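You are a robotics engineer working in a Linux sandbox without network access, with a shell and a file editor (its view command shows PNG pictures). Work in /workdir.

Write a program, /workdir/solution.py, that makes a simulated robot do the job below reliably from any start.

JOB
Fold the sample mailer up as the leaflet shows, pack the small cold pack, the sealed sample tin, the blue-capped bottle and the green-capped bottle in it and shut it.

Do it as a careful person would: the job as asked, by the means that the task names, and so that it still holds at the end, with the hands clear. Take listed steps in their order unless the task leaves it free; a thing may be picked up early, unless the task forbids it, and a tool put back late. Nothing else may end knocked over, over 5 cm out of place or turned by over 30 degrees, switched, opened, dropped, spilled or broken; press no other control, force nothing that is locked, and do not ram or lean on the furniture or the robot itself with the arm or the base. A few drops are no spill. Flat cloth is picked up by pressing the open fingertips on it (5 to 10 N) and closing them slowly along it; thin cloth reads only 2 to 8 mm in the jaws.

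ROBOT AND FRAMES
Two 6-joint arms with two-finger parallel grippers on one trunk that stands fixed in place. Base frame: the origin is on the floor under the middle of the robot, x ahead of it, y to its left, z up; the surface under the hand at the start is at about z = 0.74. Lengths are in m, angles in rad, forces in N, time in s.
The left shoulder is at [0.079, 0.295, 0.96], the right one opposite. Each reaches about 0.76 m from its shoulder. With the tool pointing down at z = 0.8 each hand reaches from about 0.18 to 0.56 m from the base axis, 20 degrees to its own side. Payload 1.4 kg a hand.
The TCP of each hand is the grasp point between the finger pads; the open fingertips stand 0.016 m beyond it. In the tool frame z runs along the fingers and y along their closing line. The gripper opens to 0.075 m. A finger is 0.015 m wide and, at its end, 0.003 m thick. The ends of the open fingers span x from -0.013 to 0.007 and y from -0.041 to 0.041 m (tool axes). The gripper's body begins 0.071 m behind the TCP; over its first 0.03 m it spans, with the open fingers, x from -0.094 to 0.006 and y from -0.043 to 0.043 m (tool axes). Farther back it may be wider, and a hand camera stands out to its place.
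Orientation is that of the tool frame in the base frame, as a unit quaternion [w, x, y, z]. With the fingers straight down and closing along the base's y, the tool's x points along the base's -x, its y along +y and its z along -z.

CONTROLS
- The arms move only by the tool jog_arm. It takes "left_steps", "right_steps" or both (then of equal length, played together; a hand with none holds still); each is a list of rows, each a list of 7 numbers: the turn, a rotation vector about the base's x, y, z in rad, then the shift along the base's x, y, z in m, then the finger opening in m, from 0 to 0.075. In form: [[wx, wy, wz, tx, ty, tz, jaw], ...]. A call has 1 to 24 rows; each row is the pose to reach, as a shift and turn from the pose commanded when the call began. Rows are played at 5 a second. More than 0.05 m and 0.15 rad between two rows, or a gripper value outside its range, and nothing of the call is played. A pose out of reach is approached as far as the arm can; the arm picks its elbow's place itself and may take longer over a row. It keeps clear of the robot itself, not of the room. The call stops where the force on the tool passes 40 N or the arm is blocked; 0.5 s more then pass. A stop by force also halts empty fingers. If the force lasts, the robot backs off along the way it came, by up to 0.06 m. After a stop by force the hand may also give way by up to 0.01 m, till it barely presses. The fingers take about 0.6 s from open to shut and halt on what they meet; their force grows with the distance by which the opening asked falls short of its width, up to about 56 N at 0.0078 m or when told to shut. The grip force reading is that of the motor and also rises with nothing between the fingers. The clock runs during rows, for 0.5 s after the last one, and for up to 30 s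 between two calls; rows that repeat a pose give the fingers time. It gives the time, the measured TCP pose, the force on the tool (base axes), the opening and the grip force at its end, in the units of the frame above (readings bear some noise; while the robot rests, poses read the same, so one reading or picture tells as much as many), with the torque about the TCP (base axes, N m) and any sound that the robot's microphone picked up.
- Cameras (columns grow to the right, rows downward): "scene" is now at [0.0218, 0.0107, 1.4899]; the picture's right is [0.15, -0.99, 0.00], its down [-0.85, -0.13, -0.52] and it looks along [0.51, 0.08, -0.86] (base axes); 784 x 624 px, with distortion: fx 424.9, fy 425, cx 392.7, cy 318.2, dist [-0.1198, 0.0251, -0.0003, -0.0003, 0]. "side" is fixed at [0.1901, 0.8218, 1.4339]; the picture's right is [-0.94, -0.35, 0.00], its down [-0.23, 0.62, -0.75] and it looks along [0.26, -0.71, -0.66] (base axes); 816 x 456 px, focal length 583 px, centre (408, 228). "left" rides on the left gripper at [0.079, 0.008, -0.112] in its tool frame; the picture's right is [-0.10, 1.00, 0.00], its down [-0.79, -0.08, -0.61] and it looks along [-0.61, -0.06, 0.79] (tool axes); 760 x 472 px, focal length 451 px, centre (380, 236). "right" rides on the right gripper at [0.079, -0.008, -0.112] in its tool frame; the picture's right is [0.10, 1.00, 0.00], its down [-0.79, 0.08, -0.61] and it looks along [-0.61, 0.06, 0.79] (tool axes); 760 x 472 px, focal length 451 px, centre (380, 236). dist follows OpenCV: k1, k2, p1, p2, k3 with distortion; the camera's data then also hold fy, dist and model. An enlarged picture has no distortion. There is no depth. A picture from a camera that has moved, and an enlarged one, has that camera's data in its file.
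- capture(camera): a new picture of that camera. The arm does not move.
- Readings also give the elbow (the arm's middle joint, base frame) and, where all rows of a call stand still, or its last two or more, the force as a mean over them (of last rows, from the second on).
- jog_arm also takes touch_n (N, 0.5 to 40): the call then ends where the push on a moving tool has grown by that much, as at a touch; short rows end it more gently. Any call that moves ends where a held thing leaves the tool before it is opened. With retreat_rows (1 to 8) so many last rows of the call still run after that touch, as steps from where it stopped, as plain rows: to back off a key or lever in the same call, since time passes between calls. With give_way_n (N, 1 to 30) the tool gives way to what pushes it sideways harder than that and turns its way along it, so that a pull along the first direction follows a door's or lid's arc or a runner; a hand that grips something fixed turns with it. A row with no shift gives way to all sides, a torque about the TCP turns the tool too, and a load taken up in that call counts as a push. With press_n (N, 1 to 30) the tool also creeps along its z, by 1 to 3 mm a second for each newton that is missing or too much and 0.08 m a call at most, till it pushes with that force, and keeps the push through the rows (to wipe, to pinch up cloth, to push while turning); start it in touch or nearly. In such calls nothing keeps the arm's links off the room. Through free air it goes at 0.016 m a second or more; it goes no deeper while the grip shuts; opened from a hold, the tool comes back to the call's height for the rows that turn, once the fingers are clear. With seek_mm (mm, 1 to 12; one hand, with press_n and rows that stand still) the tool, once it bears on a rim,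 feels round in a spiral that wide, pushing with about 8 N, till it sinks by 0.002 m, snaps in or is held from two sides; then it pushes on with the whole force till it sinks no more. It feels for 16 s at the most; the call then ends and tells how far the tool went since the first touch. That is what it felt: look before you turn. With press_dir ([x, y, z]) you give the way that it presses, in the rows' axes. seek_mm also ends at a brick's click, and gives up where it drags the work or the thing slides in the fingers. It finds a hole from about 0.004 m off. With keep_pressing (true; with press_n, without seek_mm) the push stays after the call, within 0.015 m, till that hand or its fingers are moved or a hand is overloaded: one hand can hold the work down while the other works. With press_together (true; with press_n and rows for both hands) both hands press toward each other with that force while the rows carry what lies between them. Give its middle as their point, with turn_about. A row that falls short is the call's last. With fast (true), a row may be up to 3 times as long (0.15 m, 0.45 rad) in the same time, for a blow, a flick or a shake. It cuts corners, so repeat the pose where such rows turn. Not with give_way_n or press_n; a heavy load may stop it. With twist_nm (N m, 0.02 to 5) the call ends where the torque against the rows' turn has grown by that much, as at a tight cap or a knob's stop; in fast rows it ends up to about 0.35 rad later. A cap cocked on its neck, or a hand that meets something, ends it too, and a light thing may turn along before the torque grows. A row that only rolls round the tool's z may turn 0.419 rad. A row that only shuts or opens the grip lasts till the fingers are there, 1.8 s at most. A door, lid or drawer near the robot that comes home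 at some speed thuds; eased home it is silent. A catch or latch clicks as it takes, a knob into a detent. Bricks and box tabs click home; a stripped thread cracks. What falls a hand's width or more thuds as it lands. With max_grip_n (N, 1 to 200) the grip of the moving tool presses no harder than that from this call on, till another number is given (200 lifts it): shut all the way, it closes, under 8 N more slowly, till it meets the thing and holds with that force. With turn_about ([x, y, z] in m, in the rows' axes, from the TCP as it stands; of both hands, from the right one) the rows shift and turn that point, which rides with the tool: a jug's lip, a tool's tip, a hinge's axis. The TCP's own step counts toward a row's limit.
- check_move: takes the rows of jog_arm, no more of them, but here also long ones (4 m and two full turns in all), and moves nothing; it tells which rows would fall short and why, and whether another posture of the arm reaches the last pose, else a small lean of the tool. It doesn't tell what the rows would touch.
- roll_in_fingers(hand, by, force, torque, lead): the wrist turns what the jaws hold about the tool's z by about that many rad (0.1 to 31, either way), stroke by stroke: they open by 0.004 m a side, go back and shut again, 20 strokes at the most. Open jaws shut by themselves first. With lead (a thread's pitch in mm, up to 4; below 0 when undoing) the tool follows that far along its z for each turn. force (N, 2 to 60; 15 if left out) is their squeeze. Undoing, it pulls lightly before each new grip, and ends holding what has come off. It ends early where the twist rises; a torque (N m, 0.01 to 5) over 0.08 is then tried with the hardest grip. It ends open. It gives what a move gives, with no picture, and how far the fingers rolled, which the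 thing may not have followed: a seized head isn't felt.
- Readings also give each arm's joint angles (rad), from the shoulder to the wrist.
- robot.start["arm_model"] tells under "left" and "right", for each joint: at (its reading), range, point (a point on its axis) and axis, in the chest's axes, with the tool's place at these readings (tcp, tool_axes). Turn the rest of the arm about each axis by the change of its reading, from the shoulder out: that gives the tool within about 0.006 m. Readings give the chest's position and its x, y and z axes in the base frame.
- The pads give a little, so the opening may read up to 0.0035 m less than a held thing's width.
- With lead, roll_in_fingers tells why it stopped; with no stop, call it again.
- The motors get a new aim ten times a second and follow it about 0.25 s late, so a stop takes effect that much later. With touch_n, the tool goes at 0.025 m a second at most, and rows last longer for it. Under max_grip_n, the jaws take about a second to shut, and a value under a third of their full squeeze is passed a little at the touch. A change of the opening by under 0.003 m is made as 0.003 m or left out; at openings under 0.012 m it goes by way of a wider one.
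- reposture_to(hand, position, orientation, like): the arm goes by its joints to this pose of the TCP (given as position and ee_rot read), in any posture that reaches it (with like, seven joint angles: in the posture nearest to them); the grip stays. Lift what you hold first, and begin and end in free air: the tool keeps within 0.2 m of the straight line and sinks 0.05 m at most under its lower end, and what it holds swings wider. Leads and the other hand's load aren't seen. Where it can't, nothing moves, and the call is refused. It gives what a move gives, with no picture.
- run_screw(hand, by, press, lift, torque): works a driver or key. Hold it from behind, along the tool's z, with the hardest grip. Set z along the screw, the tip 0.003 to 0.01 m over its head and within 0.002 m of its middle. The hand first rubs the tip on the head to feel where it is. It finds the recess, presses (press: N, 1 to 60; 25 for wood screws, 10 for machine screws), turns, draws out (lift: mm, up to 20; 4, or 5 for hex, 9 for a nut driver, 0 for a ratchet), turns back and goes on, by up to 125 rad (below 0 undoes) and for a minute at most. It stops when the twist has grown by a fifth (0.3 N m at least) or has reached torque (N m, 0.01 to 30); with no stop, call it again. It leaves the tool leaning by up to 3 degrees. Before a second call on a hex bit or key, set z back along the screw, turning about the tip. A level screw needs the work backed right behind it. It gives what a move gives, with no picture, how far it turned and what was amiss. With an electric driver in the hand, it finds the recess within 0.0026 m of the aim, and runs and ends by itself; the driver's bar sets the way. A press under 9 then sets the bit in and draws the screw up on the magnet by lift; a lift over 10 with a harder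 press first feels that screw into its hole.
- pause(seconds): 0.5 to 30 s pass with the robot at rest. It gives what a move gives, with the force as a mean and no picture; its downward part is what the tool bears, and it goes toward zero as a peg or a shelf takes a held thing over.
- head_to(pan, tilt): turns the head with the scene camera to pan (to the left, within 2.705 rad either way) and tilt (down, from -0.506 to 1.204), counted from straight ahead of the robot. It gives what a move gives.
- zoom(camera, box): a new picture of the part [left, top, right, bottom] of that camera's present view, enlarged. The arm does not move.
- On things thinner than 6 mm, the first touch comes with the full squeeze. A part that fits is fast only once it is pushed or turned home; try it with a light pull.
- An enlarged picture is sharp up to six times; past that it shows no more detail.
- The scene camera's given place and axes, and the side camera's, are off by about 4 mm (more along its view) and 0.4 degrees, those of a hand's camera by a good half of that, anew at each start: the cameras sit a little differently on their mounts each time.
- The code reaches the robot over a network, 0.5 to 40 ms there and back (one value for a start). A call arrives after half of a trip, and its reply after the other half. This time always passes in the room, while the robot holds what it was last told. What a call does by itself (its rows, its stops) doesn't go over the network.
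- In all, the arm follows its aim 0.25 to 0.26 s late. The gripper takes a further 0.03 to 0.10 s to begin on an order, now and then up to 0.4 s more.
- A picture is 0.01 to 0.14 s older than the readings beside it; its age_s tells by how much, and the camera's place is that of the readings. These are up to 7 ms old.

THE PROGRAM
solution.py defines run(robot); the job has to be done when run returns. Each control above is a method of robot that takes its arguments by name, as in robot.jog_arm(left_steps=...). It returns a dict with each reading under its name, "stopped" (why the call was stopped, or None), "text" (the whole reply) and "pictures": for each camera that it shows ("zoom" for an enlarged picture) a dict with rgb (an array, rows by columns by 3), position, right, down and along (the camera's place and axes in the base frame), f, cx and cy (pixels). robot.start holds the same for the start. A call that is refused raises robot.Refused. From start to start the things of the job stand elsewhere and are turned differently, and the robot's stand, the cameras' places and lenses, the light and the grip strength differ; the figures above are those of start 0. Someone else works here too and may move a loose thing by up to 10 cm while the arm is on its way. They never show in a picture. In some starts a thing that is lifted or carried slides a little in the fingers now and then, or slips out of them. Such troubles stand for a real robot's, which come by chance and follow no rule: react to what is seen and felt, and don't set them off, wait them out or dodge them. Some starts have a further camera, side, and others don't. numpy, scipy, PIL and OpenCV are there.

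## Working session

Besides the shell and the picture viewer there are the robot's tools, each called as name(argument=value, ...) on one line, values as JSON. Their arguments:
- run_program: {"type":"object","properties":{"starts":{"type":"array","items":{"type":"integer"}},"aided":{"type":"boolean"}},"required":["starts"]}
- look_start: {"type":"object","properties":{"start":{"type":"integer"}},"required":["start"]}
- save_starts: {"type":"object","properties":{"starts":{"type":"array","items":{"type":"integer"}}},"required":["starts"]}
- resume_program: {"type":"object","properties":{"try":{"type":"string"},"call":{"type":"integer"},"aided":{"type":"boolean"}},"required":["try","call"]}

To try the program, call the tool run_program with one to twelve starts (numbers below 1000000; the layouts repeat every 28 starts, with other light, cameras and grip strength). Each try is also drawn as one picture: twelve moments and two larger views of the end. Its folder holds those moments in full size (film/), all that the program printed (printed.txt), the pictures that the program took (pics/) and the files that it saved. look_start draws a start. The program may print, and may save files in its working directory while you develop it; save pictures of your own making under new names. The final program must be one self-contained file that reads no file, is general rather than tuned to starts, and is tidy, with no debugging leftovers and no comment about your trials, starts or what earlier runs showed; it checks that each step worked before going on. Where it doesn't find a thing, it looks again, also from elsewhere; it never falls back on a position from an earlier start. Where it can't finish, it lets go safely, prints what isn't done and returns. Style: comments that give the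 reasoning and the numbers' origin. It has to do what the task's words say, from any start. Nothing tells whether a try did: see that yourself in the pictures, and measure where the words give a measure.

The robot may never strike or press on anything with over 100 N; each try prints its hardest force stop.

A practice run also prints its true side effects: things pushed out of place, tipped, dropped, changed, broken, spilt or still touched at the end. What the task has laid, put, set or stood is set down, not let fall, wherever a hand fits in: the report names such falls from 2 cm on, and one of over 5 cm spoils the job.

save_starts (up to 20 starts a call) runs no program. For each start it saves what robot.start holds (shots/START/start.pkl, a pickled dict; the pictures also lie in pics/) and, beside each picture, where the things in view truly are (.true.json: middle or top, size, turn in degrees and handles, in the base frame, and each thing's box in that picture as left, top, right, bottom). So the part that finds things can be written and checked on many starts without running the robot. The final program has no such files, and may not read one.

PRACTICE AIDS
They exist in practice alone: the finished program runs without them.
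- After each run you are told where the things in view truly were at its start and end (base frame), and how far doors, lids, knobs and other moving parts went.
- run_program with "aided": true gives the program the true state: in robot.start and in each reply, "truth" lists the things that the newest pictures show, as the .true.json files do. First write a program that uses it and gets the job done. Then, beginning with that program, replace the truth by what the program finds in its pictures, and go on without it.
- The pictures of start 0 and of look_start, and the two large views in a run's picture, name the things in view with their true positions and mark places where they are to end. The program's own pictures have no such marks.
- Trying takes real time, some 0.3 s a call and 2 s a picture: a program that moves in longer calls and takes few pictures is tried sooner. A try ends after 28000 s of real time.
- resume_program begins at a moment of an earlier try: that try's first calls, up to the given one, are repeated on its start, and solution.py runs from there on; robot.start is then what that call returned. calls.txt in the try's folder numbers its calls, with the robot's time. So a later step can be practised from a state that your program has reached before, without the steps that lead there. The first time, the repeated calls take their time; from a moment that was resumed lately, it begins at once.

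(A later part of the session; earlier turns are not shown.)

```bash
cd /workdir; sed -n 470,830p dev/job.py
```

```text
            Q = rot(axis * np.radians(turn)) @ Q0
            # The crease takes 0.2 N m once it is bent by 25 degrees.
            push = wrench(-18 * UP, inner(Q, span)) + np.r_[0, 0, 0, 0.2 * min(turn / 25, 1) * axis]
            path.append((pivot - inner(Q, span), Q, 0, push))
        rig.move({arm: path}, hold=1)
        print('  top', arm.width)  #dev
        arm.jaw = 0.075
        rig.go(arm, push=arm.push, hold=1, max_grip_n=200)
        top = arm.aim[0]
        rig.move({arm: [(top + 0.002 * UP,), (top + 0.03 * UP + 0.005 * away,), (p + 0.06 * UP, Q0)]})
        self.park(arm)

    # ---------------------------------------------------------------------------------------- front and back walls

    def on_wall(self, end, angle, r, out, force=0):
        """A path's point: the shut fingertips r mm up the outer face of the front (end -1) or back wall (end 1)."""
        box, a = self.box, np.radians(angle)
        up, normal = np.array([end * np.cos(a), 0, np.sin(a)]), np.array([-end * np.sin(a), 0, np.cos(a)])
        # Half of the card, and as much of a fingertip's 3 mm as faces it.
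        clear = 1.5 + 3 * abs(np.sin(np.radians(angle + out)))
        p = box.at(*([54 * end, WALL_Y, 1.5] + r * up - clear * normal))
        return p, facing(end * box.R[:, 0], out), 0, force * box.R @ normal

    def wall_arc(self, end, first, last, rest):
        """The path that takes a wall from one angle to another; rest: where it would stay by itself."""
        # The hand leans out as far as the table allows, and behind the back wall as far as the lid needs.
        leans = ([25, 60, 140], [55, 55, 52]) if end < 0 else ([45, 90, 140], [70, 52, 44])
        path = []
        for angle in np.linspace(first, last, 2 + int(abs(last - first) / 12)):
            r = np.interp(angle, [60, 140], [56, 52])
            path.append(self.on_wall(end, angle, r, np.interp(angle, *leans), crease_force(angle, rest, r)))
        return path

    def press_base(self, arm, x, y, Q, force, come=(0, 0, 0)):
        """The shut fingertips come down, by way of this offset, and hold the base on the table."""
        rig = self.rig
        # The lowest corner of the leaning fingertips lies this far below their middle.
        p = self.box.at(x, y, 3) + (0.003 * abs(Q[2, 1]) + 0.007 * abs(Q[2, 0])) * UP
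        rig.move({arm: [(p + come + 0.1 * UP, Q, 0), (p + come + 0.012 * UP,), (p + 0.008 * UP,)]})
        rig.settle(arm, within=0.003)
        # Any faster, the hard touch would set off the robot's force stop.
        rig.move({arm: [(p - 0.001 * UP,), (None, None, None, -force * UP)]}, speed=0.012, hold=1)

    def let_up(self, arm, shift):
        p = arm.pose()[0]
        self.rig.move({arm: [(p,), (p + 0.008 * UP,), (p + shift,)]})

    def crease(self, arm, end, angle):
        """Push a wall on to this angle, hold it there, and let it come back.

        Held for a while, a crease keeps two thirds of its bend beyond 12 degrees; 155 leave a wall just past upright.
        """
        rig, box = self.rig, self.box
        Q, extra = arm.aim[1], 0
        for k in range(6):
            x, _, z = box.local(arm.pose()[0])
            r = np.hypot(end * x - 54, z - 1.5)
            now = np.degrees(np.arctan2(z - 1.5, end * x - 54) + 2 / r)
            print('  wall', round(now), round(r), round(extra, 1))  #dev
            if k and now > angle - 2:
                break
            # Half a newton more for each mm that is missing.
            extra = min(extra + (0.5 * np.radians(angle - now) * r if k else 0), 17)
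            p, _, _, push = self.on_wall(end, angle, np.clip(r, 48, 55), 45, crease_force(angle, 0, 52) + extra)
            rig.go(arm, p, Q, 0, push, speed=0.04, hold=1)
        rig.pause(25)
        rest = 0.667 * (angle - 12)
        rig.move({arm: self.wall_arc(end, angle - 8, rest - 20, rest + 10)}, speed=0.08)

    def raise_back(self):
        """The right hand holds the base. The left goes under the flap, swings lid and wall up, and pushes the wall."""
        rig, box, y = self.rig, self.box, WALL_Y
        left, right = rig.arms
        X, rest = box.R[:, 0], box.angles['back wall']
        rig.go(left, box.at(295, y, 80), facing(X, 58), 0)
        self.press_base(right, -28, y, facing(-X, 33), 22)
        if rest < 35:
            rig.go(left, box.at(295, y, 15))
            rig.settle(left)
            # The fingertip creeps outward as it goes: sliding inward, its friction would fold the lid's crease.
            swing = [self.on_wall(1, a, np.interp(a, [14, 108], [200, 208]), np.interp(a, [44, 108], [60, 45]), 1)
                     for a in np.linspace(14, 116, 10)]
            back = [self.on_wall(1, a, 205, out) for a, out in ((85, 52), (70, 58), (55, 64), (40, 68))]
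            rig.move({left: [(box.at(260, y, 12),)] + swing + back}, speed=0.09)
            rest = 42
        rig.go(left, box.at(190, y, 60), facing(X, 70), speed=0.09)
        rig.move({left: [(box.at(130, y, 36),)] + self.wall_arc(1, 40, 136, rest)}, speed=0.06)
        # Bent that far, the wall presses its ears on the side walls and leaves them, and the lid, bent backward.
        box.angles.update({'back wall': 88, 'lid': -22, 'left back ear': -43, 'right back ear': -43})
        self.crease(left, 1, 156)
        self.let_up(right, 0.1 * UP - 0.05 * X)
        rig.go(left, box.at(200, y, 90), facing(X, 55))
        self.park()

    def over_the_lid(self):
        """While the mailer lies across, the left hand's way from its own side to the base."""
        box = self.box
        return [(box.at(x, WALL_Y, 260), facing(box.R[:, 0], 0, 40)) for x in (190, -15)]

    def raise_front(self):
        """The left hand holds the base from above; the right goes under the front wall's edge and pushes it over."""
        rig, box, y = self.rig, self.box, WALL_Y
        left, right = rig.arms
        X, rest = box.R[:, 0], box.angles['front wall']
        rig.move({left: self.over_the_lid() + [(box.at(-15, y, 150), facing(X, 0, 22), 0)],
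                  right: [(box.at(-132, y, 60), facing(-X, 55), 0)]})
        # The left hand comes down clear of the standing lid and only then moves up to the back wall.
        self.press_base(left, 17, -10, facing(X, 0, 27), 15, come=-0.025 * X)
        # The edge stands 16 mm high or more; the fingertips' lowest corner passes 2 mm over the table.
        rig.move({right: [(box.at(-128, y, 50),), (box.at(-128, y, 14),)]})
        rig.settle(right, within=0.003)
        rig.go(right, box.at(-126, y, 7.5), speed=0.015)
        rig.settle(right)
        rig.go(right, box.at(-110, y, 9), speed=0.02)
        rig.move({right: self.wall_arc(-1, 25, 138, rest)}, speed=0.06)
        box.angles.update({'front wall': 92, 'left front ear': -43, 'right front ear': -43})
        self.crease(right, -1, 155)
        self.let_up(left, 0.1 * UP - 0.025 * X)
        rig.move({right: [(box.at(-140, -10, 80),), (PARK * [1, -1, 1], DOWN)], left: self.over_the_lid()[::-1]})
        self.park()

    def back_wall(self):
        self.box.loose += ['back wall', 'lid']
        self.until(lambda: self.box.angles['back wall'] > 78, self.raise_back, 'the back wall does not stand')

    def front_wall(self):
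        self.until(lambda: self.box.angles['front wall'] > 80, self.raise_front, 'the front wall does not stand')
        self.box.loose.remove('front wall')

    # ----------------------------------------------------------------------------- holding it by the front wall

    def on_front(self, arm, y):
        """The pose of a hand that pinches the upright front wall from above, 23 mm down from its edge."""
        box, tilt = self.box, ry(-2)
        return box.at(*([-54, y, 1.5] + tilt @ [0, 0, 42])), box.R @ tilt @ lean(arm, 25, 0, 90)

    def take_front(self, arm, y):
        rig = self.rig
        p, Q = self.on_front(arm, y)
        rig.move({arm: [(p - 0.06 * Q[:, 2], Q, 0.04), (p,)]})
        rig.settle(arm, within=0.003)
        rig.grip(arm, 4)
        # The card reads 2 mm between the pads.
        if not 0.0008 < arm.width < 0.006:
            raise Stopped('the front wall was missed')
        arm.load = self.box

    def unpinch(self, arm, jaw):
        """Open the fingers, give them time, and draw them back along their length."""
        p, Q = arm.aim
        arm.load = None
        self.rig.move({arm: [(None,), (None, None, jaw), (None,), (None,), (p - 0.06 * Q[:, 2],)]})

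    def square_up(self, within=0.015, degrees=5):
        """The left hand carries the mailer by its front wall to its home, with the lid away from the robot."""
        rig, box, arm, y = self.rig, self.box, self.rig.left, -20

        def go():
            if box.yaw > 30:
                rig.move({arm: self.over_the_lid() + [(box.at(-45, WALL_Y, 120), facing(box.R[:, 0], 0, 27))]})
            self.take_front(arm, y)
            path = []
            for origin, yaw in zip(np.linspace(box.origin, self.home, 12), np.linspace(box.yaw, 0, 12)):
                box.origin, box.yaw = origin, yaw
                p, Q = self.on_front(arm, y)
                path.append((p + 0.006 * UP, Q))
            rig.move({arm: path + [(p + 0.002 * UP,)]}, speed=0.08)
            rig.settle(arm, within=0.003)
            self.unpinch(arm, 0.03)
            self.park(arm)
        self.until(partial(box.lies_at, self.home, 0, within, degrees), go, 'the mailer could not be set square')

    def hold_for(self, worker, y=50):
        """The other hand pinches the front wall, y mm to its own side, and presses the mailer on the table."""
        arm = self.rig.other(worker)
        if self.holder is arm and arm.width > 0.0008:
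            return
        self.let_go()
        self.square_up(0.03, 10)
        self.take_front(arm, y * arm.side)
        self.rig.go(arm, push=-12 * UP)
        self.holder = arm
        self.look()
        self.held = self.box.local(arm.pose()[0]), self.box.yaw, arm.pose()[1]

    def follow(self):
        """The model goes with the hand that holds the mailer, as that hand gives way."""
        box, (p, Q), (point, yaw, Q0) = self.box, self.holder.pose(), self.held
        box.yaw = yaw + np.degrees(rotvec(Q @ Q0.T)[2])
        box.origin = np.r_[(p - box.R @ point / 1000)[:2], TABLE]

    def let_go(self):
        if self.holder:
            self.unpinch(self.holder, 0.03)
            self.park(self.holder)
            self.holder = None

    def come_near(self, arm):
        """With the mailer held by the other hand, this one comes to its side of it, in front of the lid's wing."""
        self.hold_for(arm)
        self.rig.go(arm, self.box.at(-20, 220 * arm.side, 125), self.box.R @ lean(arm, 35, 10, 30))

    # -------------------------------------------------------------------------------------------------------- ears

    def on_ear(self, arm, wall, angle, Q, r=41, pushing=True):
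        """A path's point: the shut fingertips r mm along the outer face of an ear of the front or back wall."""
        box, s, a, end = self.box, arm.side, np.radians(angle), 1 if wall == 'back' else -1
        # Pushed low, the ear bends and not its wall; the fingers stay above the flat side wall's 3 mm.
        r, z = np.interp(angle, [90, 150], [r, 38]), np.interp(angle, [80, 120], [22, 17])
        crease = np.array([end * (54 + z / np.tan(np.radians(box.angles[wall + ' wall']))), s * 100.2, z])
        out, normal = np.array([-end * np.sin(a), s * np.cos(a), 0]), np.array([-end * np.cos(a), -s * np.sin(a), 0])
        clear = 1.5 + 6 * abs(Q[:, 0] @ normal) + 3 * abs(Q[:, 1] @ normal)
        # An ear's crease is under a third as long as a wall's, and takes 1.5 N mm a degree.
        force = pushing * np.clip(angle + 25, 0, 22 + 0.35 * angle) * 1.5 / r
        return box.at(*(crease + r * out - clear * normal)), box.R @ Q, 0, force * box.R @ normal

    def start_back_ear(self, arm):
        """Bring the back ear forward with the hand held low, under the lid's wing; gives whether it came."""
        rig, box = self.rig, self.box
        aside, first = box.R @ [0, 0.05 * arm.side, 0], min(box.angles[arm.name + ' back ear'], 0)

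        def at(angle, r, pushing=True):
            return self.on_ear(arm, 'back', angle, lean(arm, 60, np.interp(angle, [-40, 0], [16, 8])), r, pushing)
        behind = box.at(71 - 45 * np.sin(np.radians(first)), 126 * arm.side, 22)
        rig.move({arm: [(behind + 1.4 * aside + 0.05 * UP, at(first, 36)[1], 0), (behind + aside,)]})
        rig.settle(arm, within=0.003)
        rig.move({arm: [(behind,), at(first, 36)]}, speed=0.05)
        rig.track(arm, [at(a, np.interp(a, [30, 90], [36, 32])) for a in np.linspace(first, 90, 9)[1:]], 0.05)
        print('  ear1', box.local(arm.pose()[0]), box.local(arm.aim[0]))  #dev
        # The fingertips are aimed at x = 22; if they are held back, the wall has given way instead of the ear.
        came = box.local(arm.pose()[0])[0] < 36
        rig.pause(1)
        arm.bias[:] = 0
        rig.move({arm: [at(a, 32, False) for a in (60, 30, 5)]}, speed=0.08)
        rig.go(arm, arm.aim[0] + 1.2 * aside + 0.02 * UP)
        return came

    def fold_ear(self, arm, wall):
        """Push an ear round into the mailer; held at 145 degrees, it comes back to about 86."""
        rig, box = self.rig, self.box
        aside = box.R @ [0, 0.05 * arm.side, 0]

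        def at(angle, pushing=True):
            # The hand keeps clear of the lid's wing at the back, and of the front wall's top at the front.
            Q = (lean(arm, 36, 27, 88) if wall == 'back' else
                 lean(arm, 42, np.interp(angle, [40, 140], [20, -8]), np.interp(angle, [90, 160], [90, 60])))
            return self.on_ear(arm, wall, angle, Q, pushing=pushing)
        if wall == 'back':
            first, last, wide = -5, 142, np.zeros(3)
            rig.go(arm, R=at(first)[1])
        else:
            first, last, wide = box.angles[arm.name + ' front ear'] - 22, 147, -0.014 * box.R[:, 0]
        p, Q = at(first)[:2]
        rig.move({arm: [(p + wide + aside + 0.04 * UP, Q, 0), (p + wide + 0.5 * aside + 0.003 * UP,), (p,)]}, speed=0.1)
        rig.track(arm, [at(a) for a in (*np.arange(first + 22, last - 8, 16), last, last)], 0.06)
        rig.pause(15)
        arm.bias[:] = 0
        rig.move({arm: [at(a, False) for a in (115, 90, 65)]}, speed=0.08)
        rig.go(arm, arm.aim[0] + 1.2 * aside + 0.04 * UP)

    def ear(self, arm, wall):
        box, ear = self.box, f'{arm.name} {wall} ear'

        def go():
            self.come_near(arm)
            if wall == 'front' or self.start_back_ear(arm):
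                self.fold_ear(arm, wall)
            self.park(arm)
            box.angles[ear] = 86
        # An ear that is in lies within the mailer's outline and keeps the expected angle; one that is not shows.
        self.look(ear)
        self.until(lambda: box.angles[ear] > 65, go, f'the {ear} does not stay in', panels=[ear])
        box.angles[ear] = 88

    # -------------------------------------------------------------------------------------------------- side walls

    def straighten(self, arm):
        """Draw the lid forward by its top, which brings a leaning back wall upright."""
        rig, box, s = self.rig, self.box, arm.side
        self.come_near(arm)
        rig.move({arm: [(box.at(0, 170 * s, 190), box.R @ lean(arm, 45, 38)), (box.at(150, 125 * s, 190),),
                        (box.at(150, 65 * s, 182),)]})
        rig.go(arm, box.at(55, 65 * s, 188), speed=0.08, hold=2)
        rig.move({arm: [(box.at(115, 65 * s, 186),), (box.at(115, 150 * s, 195),), (box.at(0, 200 * s, 150),)]},
                 speed=0.08)
        self.park(arm)

    def beside(self, arm, y, z, out, push=(0, 0), back=22, x=-8):
        """A path's point for the shut fingertips at the arm's own side wall; y and the push count outward."""
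        box, s = self.box, arm.side
        return box.at(x, s * y, z), box.R @ rx(-s * out) @ ry(-back) @ DOWN, 0, box.R @ [0, s * push[0], push[1]]

    def astride(self, arm, y, z, out, jaw, push=(0, 0), back=45):
        """As beside, for the open hand's inner fingertip. It leans back so that its palm is over the wall's top."""
        p, Q, _, push = self.beside(arm, y, z, out, push, back, 28)
        return p + arm.side * jaw / 2 * Q[:, 1], Q, jaw, push

    def swing_side(self, arm):
        """Swing the flat side up against the ears, and bend its upper part in over them."""
        rig, holder = self.rig, self.holder
        # The holder lifts the mailer, so that the fingertips can go under the side's edge (at y = 238).
        p = holder.aim[0]
        rig.move({arm: [self.beside(arm, y, z, 55, back=5, x=-22) for y, z in ((260, 70), (256, 13))],
                  holder: [(None,), (p + 0.028 * UP,)]})
        rig.settle(arm, holder, within=0.003)
        rig.go(arm, *self.beside(arm, 222, 10, 55, back=5, x=-22), speed=0.05)
        rig.move({holder: [(p,), (None, None, None, -12 * UP)]}, speed=0.04)
        self.follow()
        path = []
        for angle in np.linspace(10, 90, 8):
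            # About the outer wall's crease, with the fingertips near the inner wall's free edge.
            a, r = np.radians(angle), np.interp(angle, [10, 90], [121, 112])
            y, z = 103.3 + r * np.cos(a) + 4 * np.sin(a), 1.5 + r * np.sin(a) - 3 * np.cos(a)
            path.append(self.beside(arm, y, z, np.interp(angle, [50, 90], [55, 45]), (-np.sin(a), np.cos(a)),
                                    min(22, angle / 2), np.interp(angle, [10, 90], [-22, -8])))
        rig.move({arm: path}, speed=0.08)
        self.follow()
        path = []
        for angle in range(0, 106, 15):
            # About the outer wall's top. That crease has to break before the inner wall's, or it never bends.
            cos, sin = np.cos(np.radians(angle)), np.sin(np.radians(angle))
            y, z = 103.3 - 38 * sin + 4 * cos, 66.4 + 38 * cos + 4 * sin
            path.append(self.beside(arm, y, z, np.interp(angle, [0, 90], [45, 30]), (-3.5 * cos, -3.5 * sin)))
        rig.track(arm, path, 0.06)
        rig.pause(10)
        arm.bias[:] = 0
        way_out = (85, 95, 36), (125, 100, 45), (180, 82, 45)
        rig.move({arm: [self.beside(arm, *point) for point in way_out]}, speed=0.1)

    def roll_side(self, arm):
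        """The open hand straddles the wall; its inner fingertip rolls the inner wall down as the jaws close in."""
        rig = self.rig
        rig.go(arm, *self.astride(arm, 155, 102, 45, 0.07), hold=3)
        for part in ([(100, 102, 36, 0.07, (-1, -0.5)), (64, 94, 26, 0.07, (-1, -1.5))],
                     [(56, 78, 19, 0.07, (0, -2.5)), (54, 63, 12, 0.066, (0, -3))],
                     [(55, 44, 6, 0.054, (0, -3))], [(63, 30, 2, 0.044, (0, -2))], [(76, 22, 0, 0.03, (0, -1))]):
            self.follow()
            rig.track(arm, [self.astride(arm, *point) for point in part], 0.05)
        arm.bias[:] = 0
        rig.move({arm: [self.astride(arm, 86, 21, 0, 0.02), self.astride(arm, 91, 21, 0, 0.013)]})

    def seat_side(self, arm):
        """Squeeze the wall near its foot, and press its top with the palm, so that the tabs click into their slots."""
        rig, box, s = self.rig, self.box, arm.side
        for _ in range(3):
            rig.go(arm, *self.astride(arm, 99, 21, 0, 0), hold=5, max_grip_n=200)
            print('  squeezed', box.local(arm.pose()[0]), arm.width)  #dev
            # Outer wall, ear and inner wall are 9 mm together.
            if arm.width < 0.0105:
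                break
            rig.go(arm, *self.astride(arm, 82, 20, 0, 0.024, (0, -3)), hold=2)
        # With the grip eased, and then opened, the inner wall can slide down between the pads.
        p, Q = self.astride(arm, 99, 17, 0, 0, back=51)[:2]
        rig.go(arm, p, Q, push=wrench(-18 * UP, Q @ PALM), hold=3, max_grip_n=8)
        rig.go(arm, jaw=0.014, push=wrench(-22 * UP, Q @ PALM), hold=3)
        self.peek(box.at(0, 100 * s, 50), half=130)  #dev
        way_out = [(None, None, 0.026), (box.at(10, 99 * s, 100), Q), (box.at(-10, 160 * s, 120),)]
        rig.move({arm: way_out}, max_grip_n=200)

    def side_wall(self, arm):
        box, clicks = self.box, self.rig.clicks
```

```bash
cd /workdir; sed -n 830,1116p dev/job.py
```

```text
        box, clicks = self.box, self.rig.clicks
        outer, top, inner = panels = [arm.name + part for part in (' outer wall', ' wall top', ' inner wall')]
        locked = dict(zip(panels, (90, 87, 93)))

        def go():
            self.come_near(arm)
            if box.angles[outer] < 35 or box.angles[top] + box.angles[inner] < 35:
                self.swing_side(arm)
            self.roll_side(arm)
            self.seat_side(arm)
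            self.park(arm)
            box.angles.update(locked)
        # A leaning back wall holds its ear up under the wall's top, and the tabs can't reach their slots.
        self.until(lambda: box.angles['back wall'] > 85, partial(self.straighten, arm), 'the back wall does not stand')
        self.until(lambda: box.angles[outer] > 83 and self.rig.clicks > clicks, go,
                   f'the {arm.name} side wall does not lock', panels=panels)
        box.angles.update(locked)

    def side_walls(self):
        for arm in self.rig.arms:
            self.side_wall(arm)
        self.box.loose.remove('back wall')
        self.box.angles['back wall'] = 90

    # ----------------------------------------------------------------------------------------------------- packing

    def place(self, arm, item, back):
        """Carry the held thing over the side wall (66 mm high) and set it down on the mailer's floor."""
        rig, box, s = self.rig, self.box, arm.side
        entry, y, rise = item.berth
        z = rise + 1000 * (item.grip_z + BOARD)
        # Near a side wall the hand leans inward, a degree for each mm, as its fingers thicken toward their roots.
        Q, first, last = (box.R @ rx(k - np.clip(k, -62, 62)) @ ry(-back) @ DOWN for k in (0, entry, y))
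        over = np.clip(entry, -63, 63)
        rig.move({arm: [(box.at(-10, 240 * s, 55), Q), (box.at(-10, 190 * s, 112),), (box.at(0, over, 110), first),
                        (box.at(0, over, 85),)]})
        rig.settle(arm)
        for way in (entry, entry + 4 * np.sign(entry)):
            rig.go(arm, box.at(2, way, 44), speed=0.06)
            rig.settle(arm)
            rig.go(arm, box.at(2, way, z), speed=0.03, hold=1)
            print('  lowered', box.local(arm.pose()[0]), box.local(arm.aim[0]), arm.width)  #dev
            # The arm trails by up to 4 mm; on its neighbour's edge, the thing stays 12 mm too high.
            high = box.local(arm.pose()[0])[2] - z
            if high < 6:
                break
        if high > 9:
            raise Stopped(f'the {item.name} is caught on something')
        # It goes a little toward the back, which leaves the flap room behind the front wall.
        rig.go(arm, box.at(8, y, z + 4), last, speed=0.03)
        rig.settle(arm)
        rig.go(arm, box.at(8, y, z), speed=0.015, hold=1)
        print('  placed', box.local(arm.pose()[0]), arm.width)  #dev
        arm.load, item.centre = None, box.at(8, y, 0)
        rig.go(arm, jaw=item.width + 0.005, hold=3)
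        rig.go(arm, box.at(0, np.clip(y, -60, 60), 100), speed=0.08)
        rig.go(arm, box.at(-20, 200 * s, 130))

    def seen_inside(self, item):
        """How much of the thing's hues the head sees through the mailer's opening; 1 for its whole outline."""
        box = self.box
        opening = np.array([box.at(x, y, 66) for x in (-50, 50) for y in (-93, 93)])
        picture = self.picture(opening)
        seen = picture.cover(sum(picture.maps[hue] for hue, _, _ in item.parts), [opening])[0]
        print('  packed?', item.name, round(seen / picture.cover(np.ones_like(picture.light), item.solids(*box.origin[:2], 0))[0], 2))  #dev
        return seen / picture.cover(np.ones_like(picture.light), item.solids(*box.origin[:2], 0))[0]

    def pack(self, item):
        def go():
            self.let_go()
            self.find_items([item])
            arm, back = self.pick(item)
            if back in PACKING_LEANS:
                self.place(arm, item, back)
            else:
                self.set_aside(arm, item, back)
            self.park(arm)
        # The front wall and a bottle's label hide up to half of a thing that is in.
        before = self.seen_inside(item)
        self.until(lambda: self.seen_inside(item) > before + 0.3, go, f'the {item.name} is not packed', 7)

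    # ----------------------------------------------------------------------------------------- flap, wings and lid

    def bend_flap(self, arm):
        """Pinch the flap by its corner and roll it over; from 116 degrees it comes back to about 62."""
        rig, box, s = self.rig, self.box, arm.side
        x, z = unit([1, -s, 0]), unit([-1, -s, 0])

        def pinching(lid, flap):
            p, R = box.on('flap', (258, 62 * s, 1.5), lid=lid, flap=flap)
            return p, R @ np.c_[x, np.cross(z, x), z]
        # The lid leans back meanwhile, so that the hand need not go so low over the mailer.
        first, bent, eased = (box.angles['lid'], box.angles['flap']), (-30, 116), (-22, 65)
        p, Q = pinching(*first)
        rig.move({arm: [(box.at(20, 200 * s, 200), box.R @ lean(arm, 45, 20, -40), 0.075),
                        (p + box.R @ [0, 0.06 * s, 0], Q), (p,)]})
        rig.settle(arm, within=0.003)
        rig.grip(arm, 5)
        rig.move({arm: [pinching(*a) for a in np.linspace(first, bent, 10)]})
        rig.settle(arm, within=0.003)
        rig.pause(3)
        arm.bias[:] = 0
        rig.move({arm: [pinching(*a) for a in np.linspace(bent, eased, 6)]})
        self.unpinch(arm, 0.04)
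        rig.go(arm, box.at(20, 200 * s, 200), box.R @ lean(arm, 45, 20, 0))

    def flap(self):
        box, arm = self.box, self.rig.left

        def go():
            self.hold_for(arm, 40)
            self.bend_flap(arm)
            self.park(arm)
            box.angles['flap'] = 61
        self.until(lambda: box.angles['flap'] > 50, go, 'the flap does not stay bent')

    def start_wing(self, arm):
        """Pinch the wing and turn it as far as the flap leaves the fingers room; the lid comes upright with it.

        A mere push on a flat wing would fold the lid forward instead. From 72 degrees the wing comes back to 36.
        """
        rig, box, wing = self.rig, self.box, arm.name + ' wing'
        upright = box.on(wing, np.zeros(3), lid=0, **{wing: 0})[1]

        def pinching(lid, angle):
            p, R = box.on(wing, (170, 118 * arm.side, 1.5), lid=lid, **{wing: angle})
            return p, R @ upright.T @ box.R @ lean(arm, 66, 0, 90)
        # The hand comes from 15 degrees in front of the wing: pointing straight along y, its wrist would be stretched.
        first, bent, eased = (box.angles['lid'], 15), (8, 72), (1, 36)
        p, Q = pinching(*first)
        rig.move({arm: [(box.at(30, 215 * arm.side, 130), box.R @ lean(arm, 60, 10, 60), 0.06),
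                        (p - 0.06 * Q[:, 2], Q), (p,)]})
        rig.settle(arm, within=0.003)
        rig.grip(arm, 4)
        print('  wing pinch', arm.width)  #dev
        rig.move({arm: [pinching(*a) for a in np.linspace(first, bent, 7)]}, hold=2)
        self.peek(box.at(60, 90 * arm.side, 110), half=170)  #dev
        rig.move({arm: [pinching(*a) for a in np.linspace(bent, eased, 3)]})
        self.unpinch(arm, 0.02)
        self.peek(box.at(60, 90 * arm.side, 110), half=170)  #dev
        box.angles.update(zip(('lid', wing), eased))

    def on_wing(self, arm, y, n, jaw, push=(0, 0), lid=0):
        """A path's point; y, n: how far the front pad's tip is outside the wing's crease and in front of the lid."""
        box, s = self.box, arm.side
        p, R = box.on('lid', (164, s * (91.6 + y), 1.5 + n), lid=lid)
        Q = box.R @ lean(arm, np.interp(y, [-20, 30], [75, 66]), 0, 90)
        return p + jaw / 2 * box.R[:, 0], Q, jaw, R @ [0, s * push[0], push[1]]

    def bend_wing(self, arm):
        """The front finger sweeps the wing round while the other stays behind the lid; then the two squeeze it."""
        rig, box, s = self.rig, self.box, arm.side
        lid = box.angles['lid']
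        rig.move({arm: [(box.at(30, 215 * s, 130), box.R @ lean(arm, 60, 10, 60), 0.02),
                        self.on_wing(arm, 95, 10, 0.02, lid=lid), self.on_wing(arm, 85, -33, 0.02, lid=lid)]})
        rig.settle(arm, within=0.004)
        rig.go(arm, *self.on_wing(arm, 30, -33, 0.02, lid=lid), speed=0.08)
        rig.settle(arm, within=0.003)
        path = []
        for angle in range(10, 131, 20):
            a = np.radians(angle)
            out, normal = np.array([np.cos(a), np.sin(a)]), np.array([-np.sin(a), np.cos(a)])
            y, n = np.interp(angle, [30, 90], [31, 37]) * out - (1.5 + 3 * max(np.cos(a), 0)) * normal
            # At first the push bends the lid forward too, by up to 15 degrees.
            path.append(self.on_wing(arm, y, n, np.interp(angle, [10, 70], [0.02, 0.075]),
                                     np.interp(angle, [10, 130], [1.5, 3]) * normal,
                                     np.interp(angle, [10, 90], [lid + 15, -5])))
        rig.track(arm, path + [self.on_wing(arm, -30, 24, 0.045, (-1.5, 0))], 0.06)
        # 18 mm at 30 mm from the crease make 156 degrees, which leave it at 90. Past 96 it would meet a bottle.
        rig.go(arm, *self.on_wing(arm, -30, 15, 0.018, (-1.5, 0)), speed=0.06, hold=20)
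        self.peek(box.at(60, 90 * s, 110), half=170)  #dev
        arm.bias[:] = 0
        # The wing stands out 57 mm, so the wide-open fingers just pass it and the lid.
        rig.move({arm: [self.on_wing(arm, -25, 63, 0.075), self.on_wing(arm, 70, 63, 0.075),
                        (box.at(-10, 210 * s, 140), box.R @ lean(arm, 45, 15, 60))]}, speed=0.08)

    def wing(self, arm):
        box, wing = self.box, arm.name + ' wing'

        def go():
            self.hold_for(arm, 40)
            if box.angles[wing] < 15:
                self.start_wing(arm)
            self.bend_wing(arm)
            self.park(arm)
            box.angles[wing] = 89
        # The wing's slanted edge finds its way inside the side wall from 80 degrees on.
        self.until(lambda: box.angles[wing] > 80, go, f'the {wing} does not stay bent', panels=[wing])

    def astride_lid(self, arm, back):
        """The hand with its jaws opening along the mailer's x, and the direction from the near finger to the far."""
        Q = self.box.R @ lean(arm, 28, back, 90)
        return Q, Q[:, 1] * np.sign(Q[:, 1] @ self.box.R[:, 0])

    def on_flap(self, arm, lid, flap, back, force=0, off=0):
        """A path's point: the near fingertip on the flap, the far one on the lid or, while that is steep, behind it."""
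        box, (Q, across) = self.box, self.astride_lid(arm, back)
        p = box.on('flap', (264, 0, -off), lid=lid, flap=flap)[0]
        hinge, R = box.on('lid', (118.6, 0, 0), lid=lid)
        jaw = np.interp(flap, [91, 100], [0.075, min((hinge - p) @ R[:, 2] / (across @ R[:, 2]), 0.075)])
        return p + jaw / 2 * across, Q, jaw, force * unit(box.R[:, 0] - UP)

    def on_lid(self, arm, lid, force, back=10, jaw=0.06):
        """A path's point: the far fingertip on the lid, 31 mm from its front edge."""
        Q, across = self.astride_lid(arm, back)
        return self.box.on('lid', (192, 0, 0), lid=lid)[0] - jaw / 2 * across, Q, jaw, -force * UP

    def back_up(self, arm):
        """The shut fingers stand behind the back wall, so that the mailer can't be pushed away."""
        box, s = self.box, arm.side
        self.rig.move({arm: [(box.at(85, 150 * s, 130), box.R @ lean(arm, 54, 0, 90), 0), (box.at(80, -15 * s, 48),),
                             (box.at(68, -15 * s, 48),)]})
        self.rig.settle(arm, within=0.002)

    def tuck(self, arm):
        """Bring the lid down with the flap bent in so far (114 degrees) that its edge passes inside the front wall."""
        rig, box, other = self.rig, self.box, self.rig.other(arm)
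        lid, s = box.angles['lid'], other.side
        # A lid that is part of the way down already is not lifted again, as long as the flap can still go in.
        least = min(lid + 4, 44)
        p, Q = self.on_flap(arm, lid, min(box.angles['flap'], 55), np.interp(lid, [0, 50], [36, 18]), off=14)[:2]
        rig.go(other, box.at(-20, 200 * s, 140))
        # The other hand finds room behind the mailer once the lid leans forward by 25 degrees.
        if lid > 25:
            self.back_up(other)
        rig.move({arm: [(box.at(0, 170 * arm.side, 220), Q, 0.075), (p + box.R @ [0, 0.13 * arm.side, 0.015],),
                        (p + 0.015 * UP,), (p,)]})
        rig.track(arm, [self.on_flap(arm, max(a, least), flap, np.interp(max(a, least), [0, 32], [32, 20]), force)
                        for a, flap, force in ((0, 76, 1), (15, 86, 2), (24, 94, 2.5), (32, 100, 3))], 0.06)
        if lid <= 25:
            self.back_up(other)
        rig.track(arm, [self.on_flap(arm, max(a, least), flap, back, 4) for a, flap, back in
                        ((40, 108, 25), (46, 113, 29), (50, 114, 32), (56, 114, 36), (62, 112, 40))], 0.05)
        self.peek(box.at(0, 0, 70), half=170)  #dev
        # The flap is in from 56 degrees on. The near finger rises off it while the far one keeps the lid down.
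        rig.track(arm, [self.on_lid(arm, a, 4, back, jaw)
                        for a, back, jaw in ((68, 32, 0.041), (73, 22, 0.044), (78, 12, 0.05))], 0.05)
        self.peek(box.at(0, 0, 70), half=170)  #dev
        arm.bias[:] = 0
        rig.move({arm: [self.on_lid(arm, 84, 4)], other: [(box.at(85, -15 * s, 55),), (box.at(90, 150 * s, 130),)]},
                 speed=0.08)

    def press_lid(self, arm, force):
        """Held down for a while, the lid's crease loses most of its spring, and the flap's friction keeps it shut."""
        rig = self.rig
        rig.move({arm: [self.on_lid(arm, 89, 4), self.on_lid(arm, 89, force)]}, speed=0.05, hold=2)
        print('  lid', self.box.local(arm.pose()[0]), arm.force)  #dev
        rig.pause(25)
        self.let_up(arm, 0.06 * UP)
        self.peek(self.box.at(0, 0, 50), half=170)  #dev

    def shut(self):
        rig, box, arm = self.rig, self.box, self.rig.right

        def done():
            # From the head, a lid that is over a third of the way down lies within the mailer's outline;
            # from then on the print on it tells its angle.
            picture = self.picture(np.concatenate(box.solids()))
            box.angles['lid'] = box.printed_angle(picture) or min(box.angles['lid'], 35)
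            return box.angles['lid'] > 86

        def go():
            # Only a flap that is inside the front wall keeps the lid down farther than 65 degrees.
            if box.angles['lid'] < 65:
                self.tuck(arm)
                self.press_lid(arm, 9)
            else:
                p, Q, jaw, _ = self.on_lid(arm, box.angles['lid'], 0)
                rig.move({arm: [(p + 0.06 * UP, Q, jaw), (p + 0.012 * UP,)]})
                self.press_lid(arm, 18)
            self.park()
            box.angles.update({'lid': 90, 'flap': 89})
        self.until(lambda: not self.holder, self.let_go, 'the front wall is not let go')
        self.until(done, go, 'the lid does not stay shut')


def run(robot):
    job = Job(robot)
    steps = job.steps()
    for k, (_, step) in enumerate(steps):
        try:
            step()
        except Failed as reason:
            job.retreat()
            print(f'Stopped, because {reason}. Not done: ' + '; '.join(name for name, _ in steps[k:]) + '.')
            return
    print('The mailer is folded, packed and shut.')
```

```bash
cd /workdir; cat dev/core.py
```

```text
"""Fold a roll-end mailer from its flat blank, pack four things in it and shut it.

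1. The head finds the blank. Each hand camera looks at it from several sides, which calibrates that arm.
2. Things that lie in the way are set aside, and the blank is turned across the table, so that one hand can hold
   it down while the other folds toward it.
3. The leaflet's steps follow: front and back walls, ears, side walls; then the packing; then flap, wings and lid.

Card springs back, so each crease is bent well past its angle and held there for a while. After each go the hands
move out of the view, a model of the mailer is fitted to a new picture, and the step is repeated if it fell short.

Units: poses are in m in the base frame. Points of the mailer are in mm in its own frame (origin in the middle of
its floor, x toward the lid, y to the left, z up). Angles of panels and leans of the hands are in degrees.
"""
import itertools
import re
from contextlib import suppress
from functools import partial

import cv2
import numpy as np
from scipy.spatial.transform import Rotation

TABLE = 0.74                        # height of the table's top
BOARD = 0.003                       # thickness of the card
SIDE = {'left': 1, 'right': -1}     # the sign of y on each arm's side
UP = np.array([0.0, 0.0, 1.0])
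DOWN = np.diag([-1.0, 1.0, -1.0])   # the tool's axes with the fingers straight down, closing along y


class Failed(Exception):
    """A step that can't be done."""


class Stopped(Failed):
    """A go at a step that ended early; another go may succeed."""


# ---------------------------------------------------------------------------------------------------------- geometry

def rot(w):
    return cv2.Rodrigues(np.asarray(w, float))[0]


def rotvec(R):
    return Rotation.from_matrix(R).as_rotvec()


def rx(degrees):
    return rot([np.radians(degrees), 0, 0])


def ry(degrees):
    return rot([0, np.radians(degrees), 0])


def rz(degrees):
    return rot([0, 0, np.radians(degrees)])


def from_quat(q):
    return Rotation.from_quat([q[1], q[2], q[3], q[0]]).as_matrix()


def to_quat(R):
    x, y, z, w = Rotation.from_matrix(R).as_quat().tolist()
    return [w, x, y, z]


def unit(v):
    v = np.asarray(v, float)
    return v / np.linalg.norm(v, axis=-1, keepdims=True)


def orthonormal(M):
    u, _, v = np.linalg.svd(M)
    return u @ v


def rectangle(x0, x1, half):
    return [(x0, -half), (x1, -half), (x1, half), (x0, half)]


def circle(r):
    return [(r * np.cos(a), r * np.sin(a)) for a in np.linspace(0, 2 * np.pi, 20, endpoint=False)]


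def climb(score, x, steps, rounds):
    """Pattern search from x for the top of score, with steps that are halved each round; gives the top and its x."""
    x, best = np.array(x, float), score(x)
    for k in range(rounds):
        for _ in range(12):
            before = best
            for step in np.diag(steps)[np.nonzero(steps)] / 2 ** k:
                for d in (step, -step):
                    while (value := score(x + d)) > best:
                        x, best = x + d, value
            if best == before:
                break
    return best, x


# -------------------------------------------------------------------------------------------------------------- arms

JOINTS = [0, 1, 3, 4, 5, 6]         # the third of the seven readings is no joint; it is always 0
TIP = np.array([0.0, 0.0, 0.016])   # the fingertips, from the TCP; all poses below are those of the shut fingertips
# Friction holds each joint back by this much (rad), and a torque bends it by 1 rad per so many N m.
DEAD_BAND = np.array([0.0045, 0.016, 0.010, 0.008, 0.008, 0.007])
STIFFNESS = np.array([80.0, 80.0, 80.0, 10.0, 10.0, 10.0])
# What an arm's calibration holds, by its likely size: six joint offsets (2 degrees each), shift and turn of the
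# arm's base, shift and turn of the hand camera on its mount, and the sag of the three joints that bear the weight.
CAL_SIZES = np.array([0.03] * 6 + [0.015] * 3 + [0.008] * 3 + [0.003] * 3 + [0.005] * 3 + [0.006] * 3)
# Points of the hand, from its fingertips: the middle of the palm's edge, and the parts that stand out most
# (the camera and the open fingers' roots, each with a radius).
PALM = np.array([0.006, 0, -0.087])
BULK = np.array([(0.085, 0, -0.138, 0.02), (-0.097, 0.063, -0.075, 0), (-0.097, -0.063, -0.075, 0)])
# This far back from a grasp, the hand camera has the whole thing in view ahead of the fingers.
HOVER = np.array([0.01, 0, -0.06])


class Arm:
    """One arm: its calibrated kinematics, its last readings, and what it has last been told."""

    def __init__(self, name, start):
        model, chest = start['arm_model'][name], np.array(start['chest position'])
        self.name, self.side = name, SIDE[name]
        self.q0 = np.array(model['at'])[JOINTS]
        self.limits = np.array(model['range'])[JOINTS]
        self.points = np.array(model['point'])[JOINTS] + chest
        self.axes = unit(np.array(model['axis'])[JOINTS])
        self.p0 = np.array(model['tcp']) + chest
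        self.R0 = orthonormal(np.array(model['tool_axes']).T)
        self.cal, self.sights = np.zeros(len(CAL_SIZES)), []
        self.read(start)
        self.cmd = self.p_read, self.R_read     # the pose that the robot has been told
        self.unsure = False                     # whether the robot has changed that pose by itself
        self.lag = np.zeros(6)                  # the joints' lead over their friction
        self.bias = np.zeros(6)                 # their further lead, learnt from where they have got to
        self.jaw, self.load = 0.075, None
        self.aim_here()

    def read(self, reply):
        self.q = np.array(reply[self.name + '_joint angles'])[JOINTS]
        self.p_read = np.array(reply[self.name + '_position'])
        self.R_read = from_quat(reply[self.name + '_ee_rot'])
        self.width = reply[self.name + '_gripper_width']
        self.force = np.array(reply[self.name + '_wrist_force'])  #dev

    def aim_here(self):
        """Drop what was planned, so that the next move begins where the hand is."""
        self.q_aim, self.aim, self.push = self.q.copy(), self.pose(), np.zeros(6)

    def chain(self, q):
        """The TCP's pose by the maker's model, and each joint's axis and point."""
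        R, t = np.eye(3), np.zeros(3)
        axes, points = np.empty((6, 3)), np.empty((6, 3))
        for i in range(6):
            axes[i], points[i] = R @ self.axes[i], R @ self.points[i] + t
            R = R @ rot(self.axes[i] * (q[i] - self.q0[i]))
            t = points[i] - R @ self.points[i]
        return R @ self.p0 + t, R @ self.R0, axes, points

    def tip(self, q, cal=None):
        """The true pose of the shut fingertips at the readings q, and its Jacobian."""
        cal = self.cal if cal is None else cal
        p, R, axes, points = self.chain(q + cal[:6])
        weight_at = p + R @ [-0.04, 0, -0.11]
        p = p + R @ TIP
        J = np.r_[np.cross(axes, p - points).T, axes.T]
        # A joint sags in proportion to the lever of the hand's weight, counted in tenths of a metre.
        levers = -10 * (weight_at - points[1:4]) @ np.cross(axes[1], -UP)
        sag = J[:, 1:4] @ (cal[18:] * levers)
        B = rot(cal[9:12])
        return self.points[0] + cal[6:9] + B @ (p + sag[:3] - self.points[0]), B @ rot(sag[3:]) @ R, J

    def pose(self):
        return self.tip(self.q)[:2]

    def solve(self, p, R, q=None):
        """Joint readings near q that put the fingertips at p, R, and the miss (0.1 m counts as much as 1 rad)."""
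        q = (self.q_aim if q is None else q).copy()
        # The joints stay off their ends and the elbow stays bent, so that the arm keeps its posture.
        low, high = self.limits[:, 0] + 0.06, self.limits[:, 1] - 0.06
        low[2] = 0.55
        for _ in range(40):
            x, Q, J = self.tip(q)
            e = np.r_[p - x, 0.1 * cv2.Rodrigues(R @ Q.T)[0].ravel()]
            if np.linalg.norm(e) < 1e-4:
                break
            J[3:] *= 0.1
            g = J.T @ e
            J[:, ((q <= low) & (g < 0)) | ((q >= high) & (g > 0))] = 0
            d = np.linalg.solve(J.T @ J + 2e-5 * np.eye(6), J.T @ e)
            if np.abs(d).max() < 1e-4:
                break
            q = np.clip(q + d * min(1, 0.4 / np.abs(d).max()), low, high)
        return q, np.linalg.norm(e)

    def distance(self, points):
        """How far points are from the shoulder's upright axis."""
        return np.linalg.norm(points[..., :2] - self.points[0][:2], axis=-1)

    def bearing(self, p):
        """The direction from the shoulder to p, in degrees."""
        return np.degrees(np.arctan2(*(p - self.points[0])[1::-1]))

    def holds(self, item):
        # The pads give by up to 3.5 mm.
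        return abs(self.width - item.width) < 0.005

    def reaches(self, p, R):
        """Whether the pose can be had, with the elbow bent enough to leave room for corrections."""
        q, miss = self.solve(p, R, np.array([0.0, 0.6, 1.5, 0.5, 1.57, 0.0]))
        p, R = self.chain(q)[:2]
        # The plate that the arms stand on ends at x = 0.153, z = 0.893; the hand has to stay 2 cm off it.
        x, _, z = (p + (TIP + BULK[:, :3]) @ R.T).T - BULK[:, 3]
        return miss < 0.001 and q[2] > 0.75 and not ((x < 0.173) & (z < 0.913)).any()

    def can_grasp(self, p, R):
        return all(self.reaches(x, R) for x in (p, p + 0.05 * UP, p + R @ HOVER + 0.012 * UP))

    def mount(self, view):
        """The hand camera's stated pose in the frame of the fingertips."""
        return self.R_read.T @ (view.c - self.p_read) - TIP, self.R_read.T @ view.R

    def camera(self, mount, q, cal=None):
        """The hand camera's true pose at the readings q."""
        cal = self.cal if cal is None else cal
        p, R, _ = self.tip(q, cal)
        return p + R @ (mount[0] + cal[12:15]), R @ rot(cal[15:18]) @ mount[1]

    def calibrate(self):
        """Fit the calibration to the camera poses that the sights have shown; a stray sight loses its weight."""
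        def errors(cal):
            rows = []
            for q, mount, c, R, weight in self.sights:
                c1, R1 = self.camera(mount, q, cal)
                rows.append(weight @ np.r_[c1 - c, cv2.Rodrigues(R1 @ R.T)[0].ravel()])
            return np.array(rows)
        n = len(self.cal)
        for k in range(4):
            e = errors(self.cal)
            w = 1 / np.sqrt(1 + (e * e).sum(1) / 12) if k else np.ones(len(e))
            J = np.stack([(errors(self.cal + d) - e) / 1e-5 for d in 1e-5 * np.eye(n)], -1)
            J = (J * w[:, None, None]).reshape(-1, n)
            self.cal -= np.linalg.solve(J.T @ J + np.diag(CAL_SIZES ** -2.0),
                                        J.T @ (e * w[:, None]).ravel() + self.cal / CAL_SIZES ** 2)
        self.aim_here()

    def command(self, p, R, push):
        """The pose to command so that the soft arm takes the fingertips to p, R and pushes there (force, torque)."""
        q = self.solve(p, R)[0]
        self.miss = max(getattr(self, 'miss', 0), self.solve(p, R, q)[1])  #dev
        # Each joint is led by its dead band in the direction in which it moves.
        self.lag = np.clip(self.lag + 4 * (q - self.q_aim), -DEAD_BAND, DEAD_BAND)
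        self.q_aim, self.aim = q, (p, R)
        q = q + self.lag + self.bias + self.tip(q)[2].T @ push / STIFFNESS
        return self.chain(np.clip(q, self.limits[:, 0] + 0.02, self.limits[:, 1] - 0.02))[:2]


class Rig:
    """The robot's controls, in terms of true fingertip poses.

    A path is a list of points (position, rotation, jaw opening, push). What is None or left out stays as it is,
    except the push (a force, or a force and a torque), which then falls to zero.
    """

    def __init__(self, robot):
        self.robot = robot
        self.reply = robot.start  #dev
        self.left, self.right = self.arms = [Arm(name, robot.start) for name in SIDE]
        self.clicks = 0

    def other(self, arm):
        return self.right if arm is self.left else self.left

    def call(self, control, **arguments):
        try:
            reply = getattr(self.robot, control)(**arguments)
        except self.robot.Refused as refusal:
            self.stop(refusal)
        self.reply = reply  #dev
        for arm in self.arms:
            arm.read(reply)
        self.clicks += sum(line.count('click') for line in reply['text'].split('\n') if line.startswith('heard'))
        for line in reply['text'].split('\n'):  #dev
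            if line and not line.startswith(('left_', 'right_', 'time', 'chest', 'head', 'left joints', 'right joints', 'stops so far')):  #dev
                print('  reply:', line)  #dev
        return reply

    def capture(self, camera):
        return self.robot.capture(camera=camera)['pictures'][camera]

    def zoom(self, box):
        return self.robot.zoom(camera='scene', box=box)['pictures']['zoom']

    def pause(self, seconds):
        self.call('pause', seconds=seconds)

    def stop(self, why):
        for arm in self.arms:
            arm.aim_here()
        raise Stopped(why)

    def move(self, paths, speed=0.15, hold=0, **options):
        """paths: {arm: path}; the arms reach their n-th points together and stay at the last for hold rows."""
        rows = {a: [] for a in paths}
        for k in range(max(len(path) for path in paths.values())):
            legs, n = {}, 1
            for a, path in paths.items():
                p, R, jaw, push = (*path[min(k, len(path) - 1)], None, None, None)[:4]
                p0, R0 = a.aim
                shift = np.zeros(3) if p is None else p - p0
                turn = np.zeros(3) if R is None else rotvec(R @ R0.T)
                push = np.r_[[] if push is None else push, np.zeros(6)][:6]
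                jaw = a.jaw if jaw is None else jaw
                # Under 12 mm the gripper makes each change by way of a wider opening, so it is told in one step.
                legs[a] = p0, shift, R0, turn, a.jaw if min(jaw, a.jaw) >= 0.012 else jaw, jaw, a.push, push
                # A row lasts 0.2 s; it turns by 0.11 rad, pushes 3 N more and opens by 12.5 mm at the most.
                n = max(n, np.linalg.norm(shift) / (0.2 * speed), np.linalg.norm(turn) / 0.11,
                        np.linalg.norm(push - a.push) / 3, abs(jaw - a.jaw) / 0.0125)
            n = int(np.ceil(n - 1e-6))
            for a, (p0, shift, R0, turn, jaw0, jaw, push0, push) in legs.items():
                for t in np.arange(1, n + 1) / n:
                    pose = a.command(p0 + t * shift, rot(t * turn) @ R0, push0 + t * (push - push0))
                    rows[a].append((*pose, jaw0 + t * (jaw - jaw0)))
                a.jaw, a.push = jaw, push
        for a in rows:  #dev
            if a.miss > 0.008: print('  miss', a.name, round(a.miss, 3), a.q_aim.round(2))  #dev
            a.miss = 0  #dev
        self.play({a: part + part[-1:] * hold for a, part in rows.items()}, **options)

    def play(self, rows, **options):
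        """Send rows of commanded poses, cut to the steps (0.05 m, 0.15 rad) and the 24 rows that a call takes."""
        fine, last = {a: [] for a in rows}, {a: a.cmd for a in rows}
        for together in zip(*rows.values()):
            legs = [(a, p - last[a][0], rotvec(R @ last[a][1].T), jaw) for a, (p, R, jaw) in zip(rows, together)]
            n = int(max(max(np.linalg.norm(t) / 0.049, np.linalg.norm(w) / 0.147) for _, t, w, _ in legs)) + 1
            for a, t, w, jaw in legs:
                fine[a] += [(last[a][0] + t * i / n, rot(w * i / n) @ last[a][1], jaw) for i in range(1, n + 1)]
                last[a] = fine[a][-1][:2]
        for k in range(0, len(next(iter(fine.values()))), 24):
            steps = {a.name + '_steps': [np.r_[rotvec(R @ a.cmd[1].T), p - a.cmd[0], np.clip(jaw, 0, 0.075)].tolist()
                                         for p, R, jaw in fine[a][k:k + 24]] for a in rows}
            reply = self.call('jog_arm', **steps, **options)
            for a in rows:
                a.cmd = fine[a][k:k + 24][-1][:2]
                a.unsure |= 'out of reach' in reply['text']
            short = max(map(float, re.findall(r'short by ([\d.]+) m', reply['text'])), default=0)
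            if reply['stopped'] or short >= 0.01:
                print('  stopped:', [(a.q.round(2), a.force) for a in rows])  #dev
                played = k + self.recover(reply, rows)
                self.play({a: fine[a][played:] or fine[a][-1:] for a in rows}, **options)
                return

    def recover(self, reply, moving):
        """After a call that ended early: raise Stopped, or give the number of rows played if the move can go on."""
        waiting = {a: a.cmd for a in self.arms if a not in moving}
        # After a stop the robot takes the measured poses of both hands for the commanded ones.
        for a in self.arms if reply['stopped'] else moving:
            a.cmd, a.unsure = (a.p_read, a.R_read), True
        # A panel that slides out from between the fingers while it is folded is no loss.
        lost = re.search(r'row (\d+) \((\w+) hand\): the held thing left', reply['text'])
        if not lost or any(a.load for a in self.arms if a.name == lost[2]):
            self.stop(reply['stopped'] or 'a pose is out of reach')
        # The other hand takes up its push again, gently.
        for a, (p, R) in waiting.items():
            shift, turn = p - a.p_read, rotvec(R @ a.R_read.T)
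            self.play({a: [(a.p_read + t * shift, rot(t * turn) @ a.R_read, a.jaw) for t in np.linspace(0.125, 1, 8)]})
        return int(lost[1])

    def reposture(self, arm):
        """The one move that is given in absolute terms: after it the commanded pose is known for sure."""
        p, R = arm.chain(arm.q_aim)[:2]
        self.call('reposture_to', hand=arm.name, position=p.tolist(), orientation=to_quat(R),
                  like=np.insert(arm.q_aim, 2, 0).tolist())
        arm.cmd, arm.unsure = (p, R), False

    def go(self, arm, p=None, R=None, jaw=None, push=None, **options):
        self.move({arm: [(p, R, jaw, push)]}, **options)

    def grip(self, arm, rows, force=200):
        """Shut the fingers where they are, with at most this force; 200 N is no limit."""
        arm.jaw = 0
        self.go(arm, push=arm.push, hold=rows, max_grip_n=force)

    def settle(self, *arms, within=0.0015):
        """Creep up on the aim: each joint that is off gets the full lead over its friction, and then some more."""
        for _ in range(3):
            off = [a for a in arms if np.linalg.norm(a.pose()[0] - a.aim[0]) > within]
            if not off:
                return
            for a in off:
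                e = a.q_aim - a.q
                lead = np.where(np.abs(e) > 0.0015, np.sign(e) * DEAD_BAND, a.lag)
                had_it = lead * a.lag > 0.5 * DEAD_BAND ** 2
                a.bias = np.clip(a.bias + np.where(had_it, 0.8, 0.4) * e, -0.06, 0.06)
                a.lag = lead
            self.move({a: [(None, None, None, a.push)] for a in off}, hold=1)

    def track(self, arm, path, speed):
        """Follow a path point by point and lean into what holds the hand back (by 0.06 rad a joint at most)."""
        for point in path:
            self.move({arm: [point]}, speed)
            arm.bias = np.clip(arm.bias + 0.6 * (arm.q_aim - arm.q), -0.06, 0.06)


def wrench(force, lever):
    """A push of this force that acts at a lever from the fingertips."""
    return np.r_[force, np.cross(lever, force)]


def lean(arm, out=0, back=0, yaw=0):
    """Fingers down, rolled by yaw (at 90 they close along x); the hand leans out to its side and toward the robot."""
    return ry(-back) @ rx(-arm.side * out) @ rz(-arm.side * yaw) @ DOWN


def facing(away, out, back=0):
    """Fingers that close along the level direction away, the hand leaning that way and toward the robot."""
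    s = np.sign(away[1])
    return rz(np.degrees(np.arctan2(-s * away[0], s * away[1]))) @ ry(-back) @ rx(-s * out) @ DOWN
```

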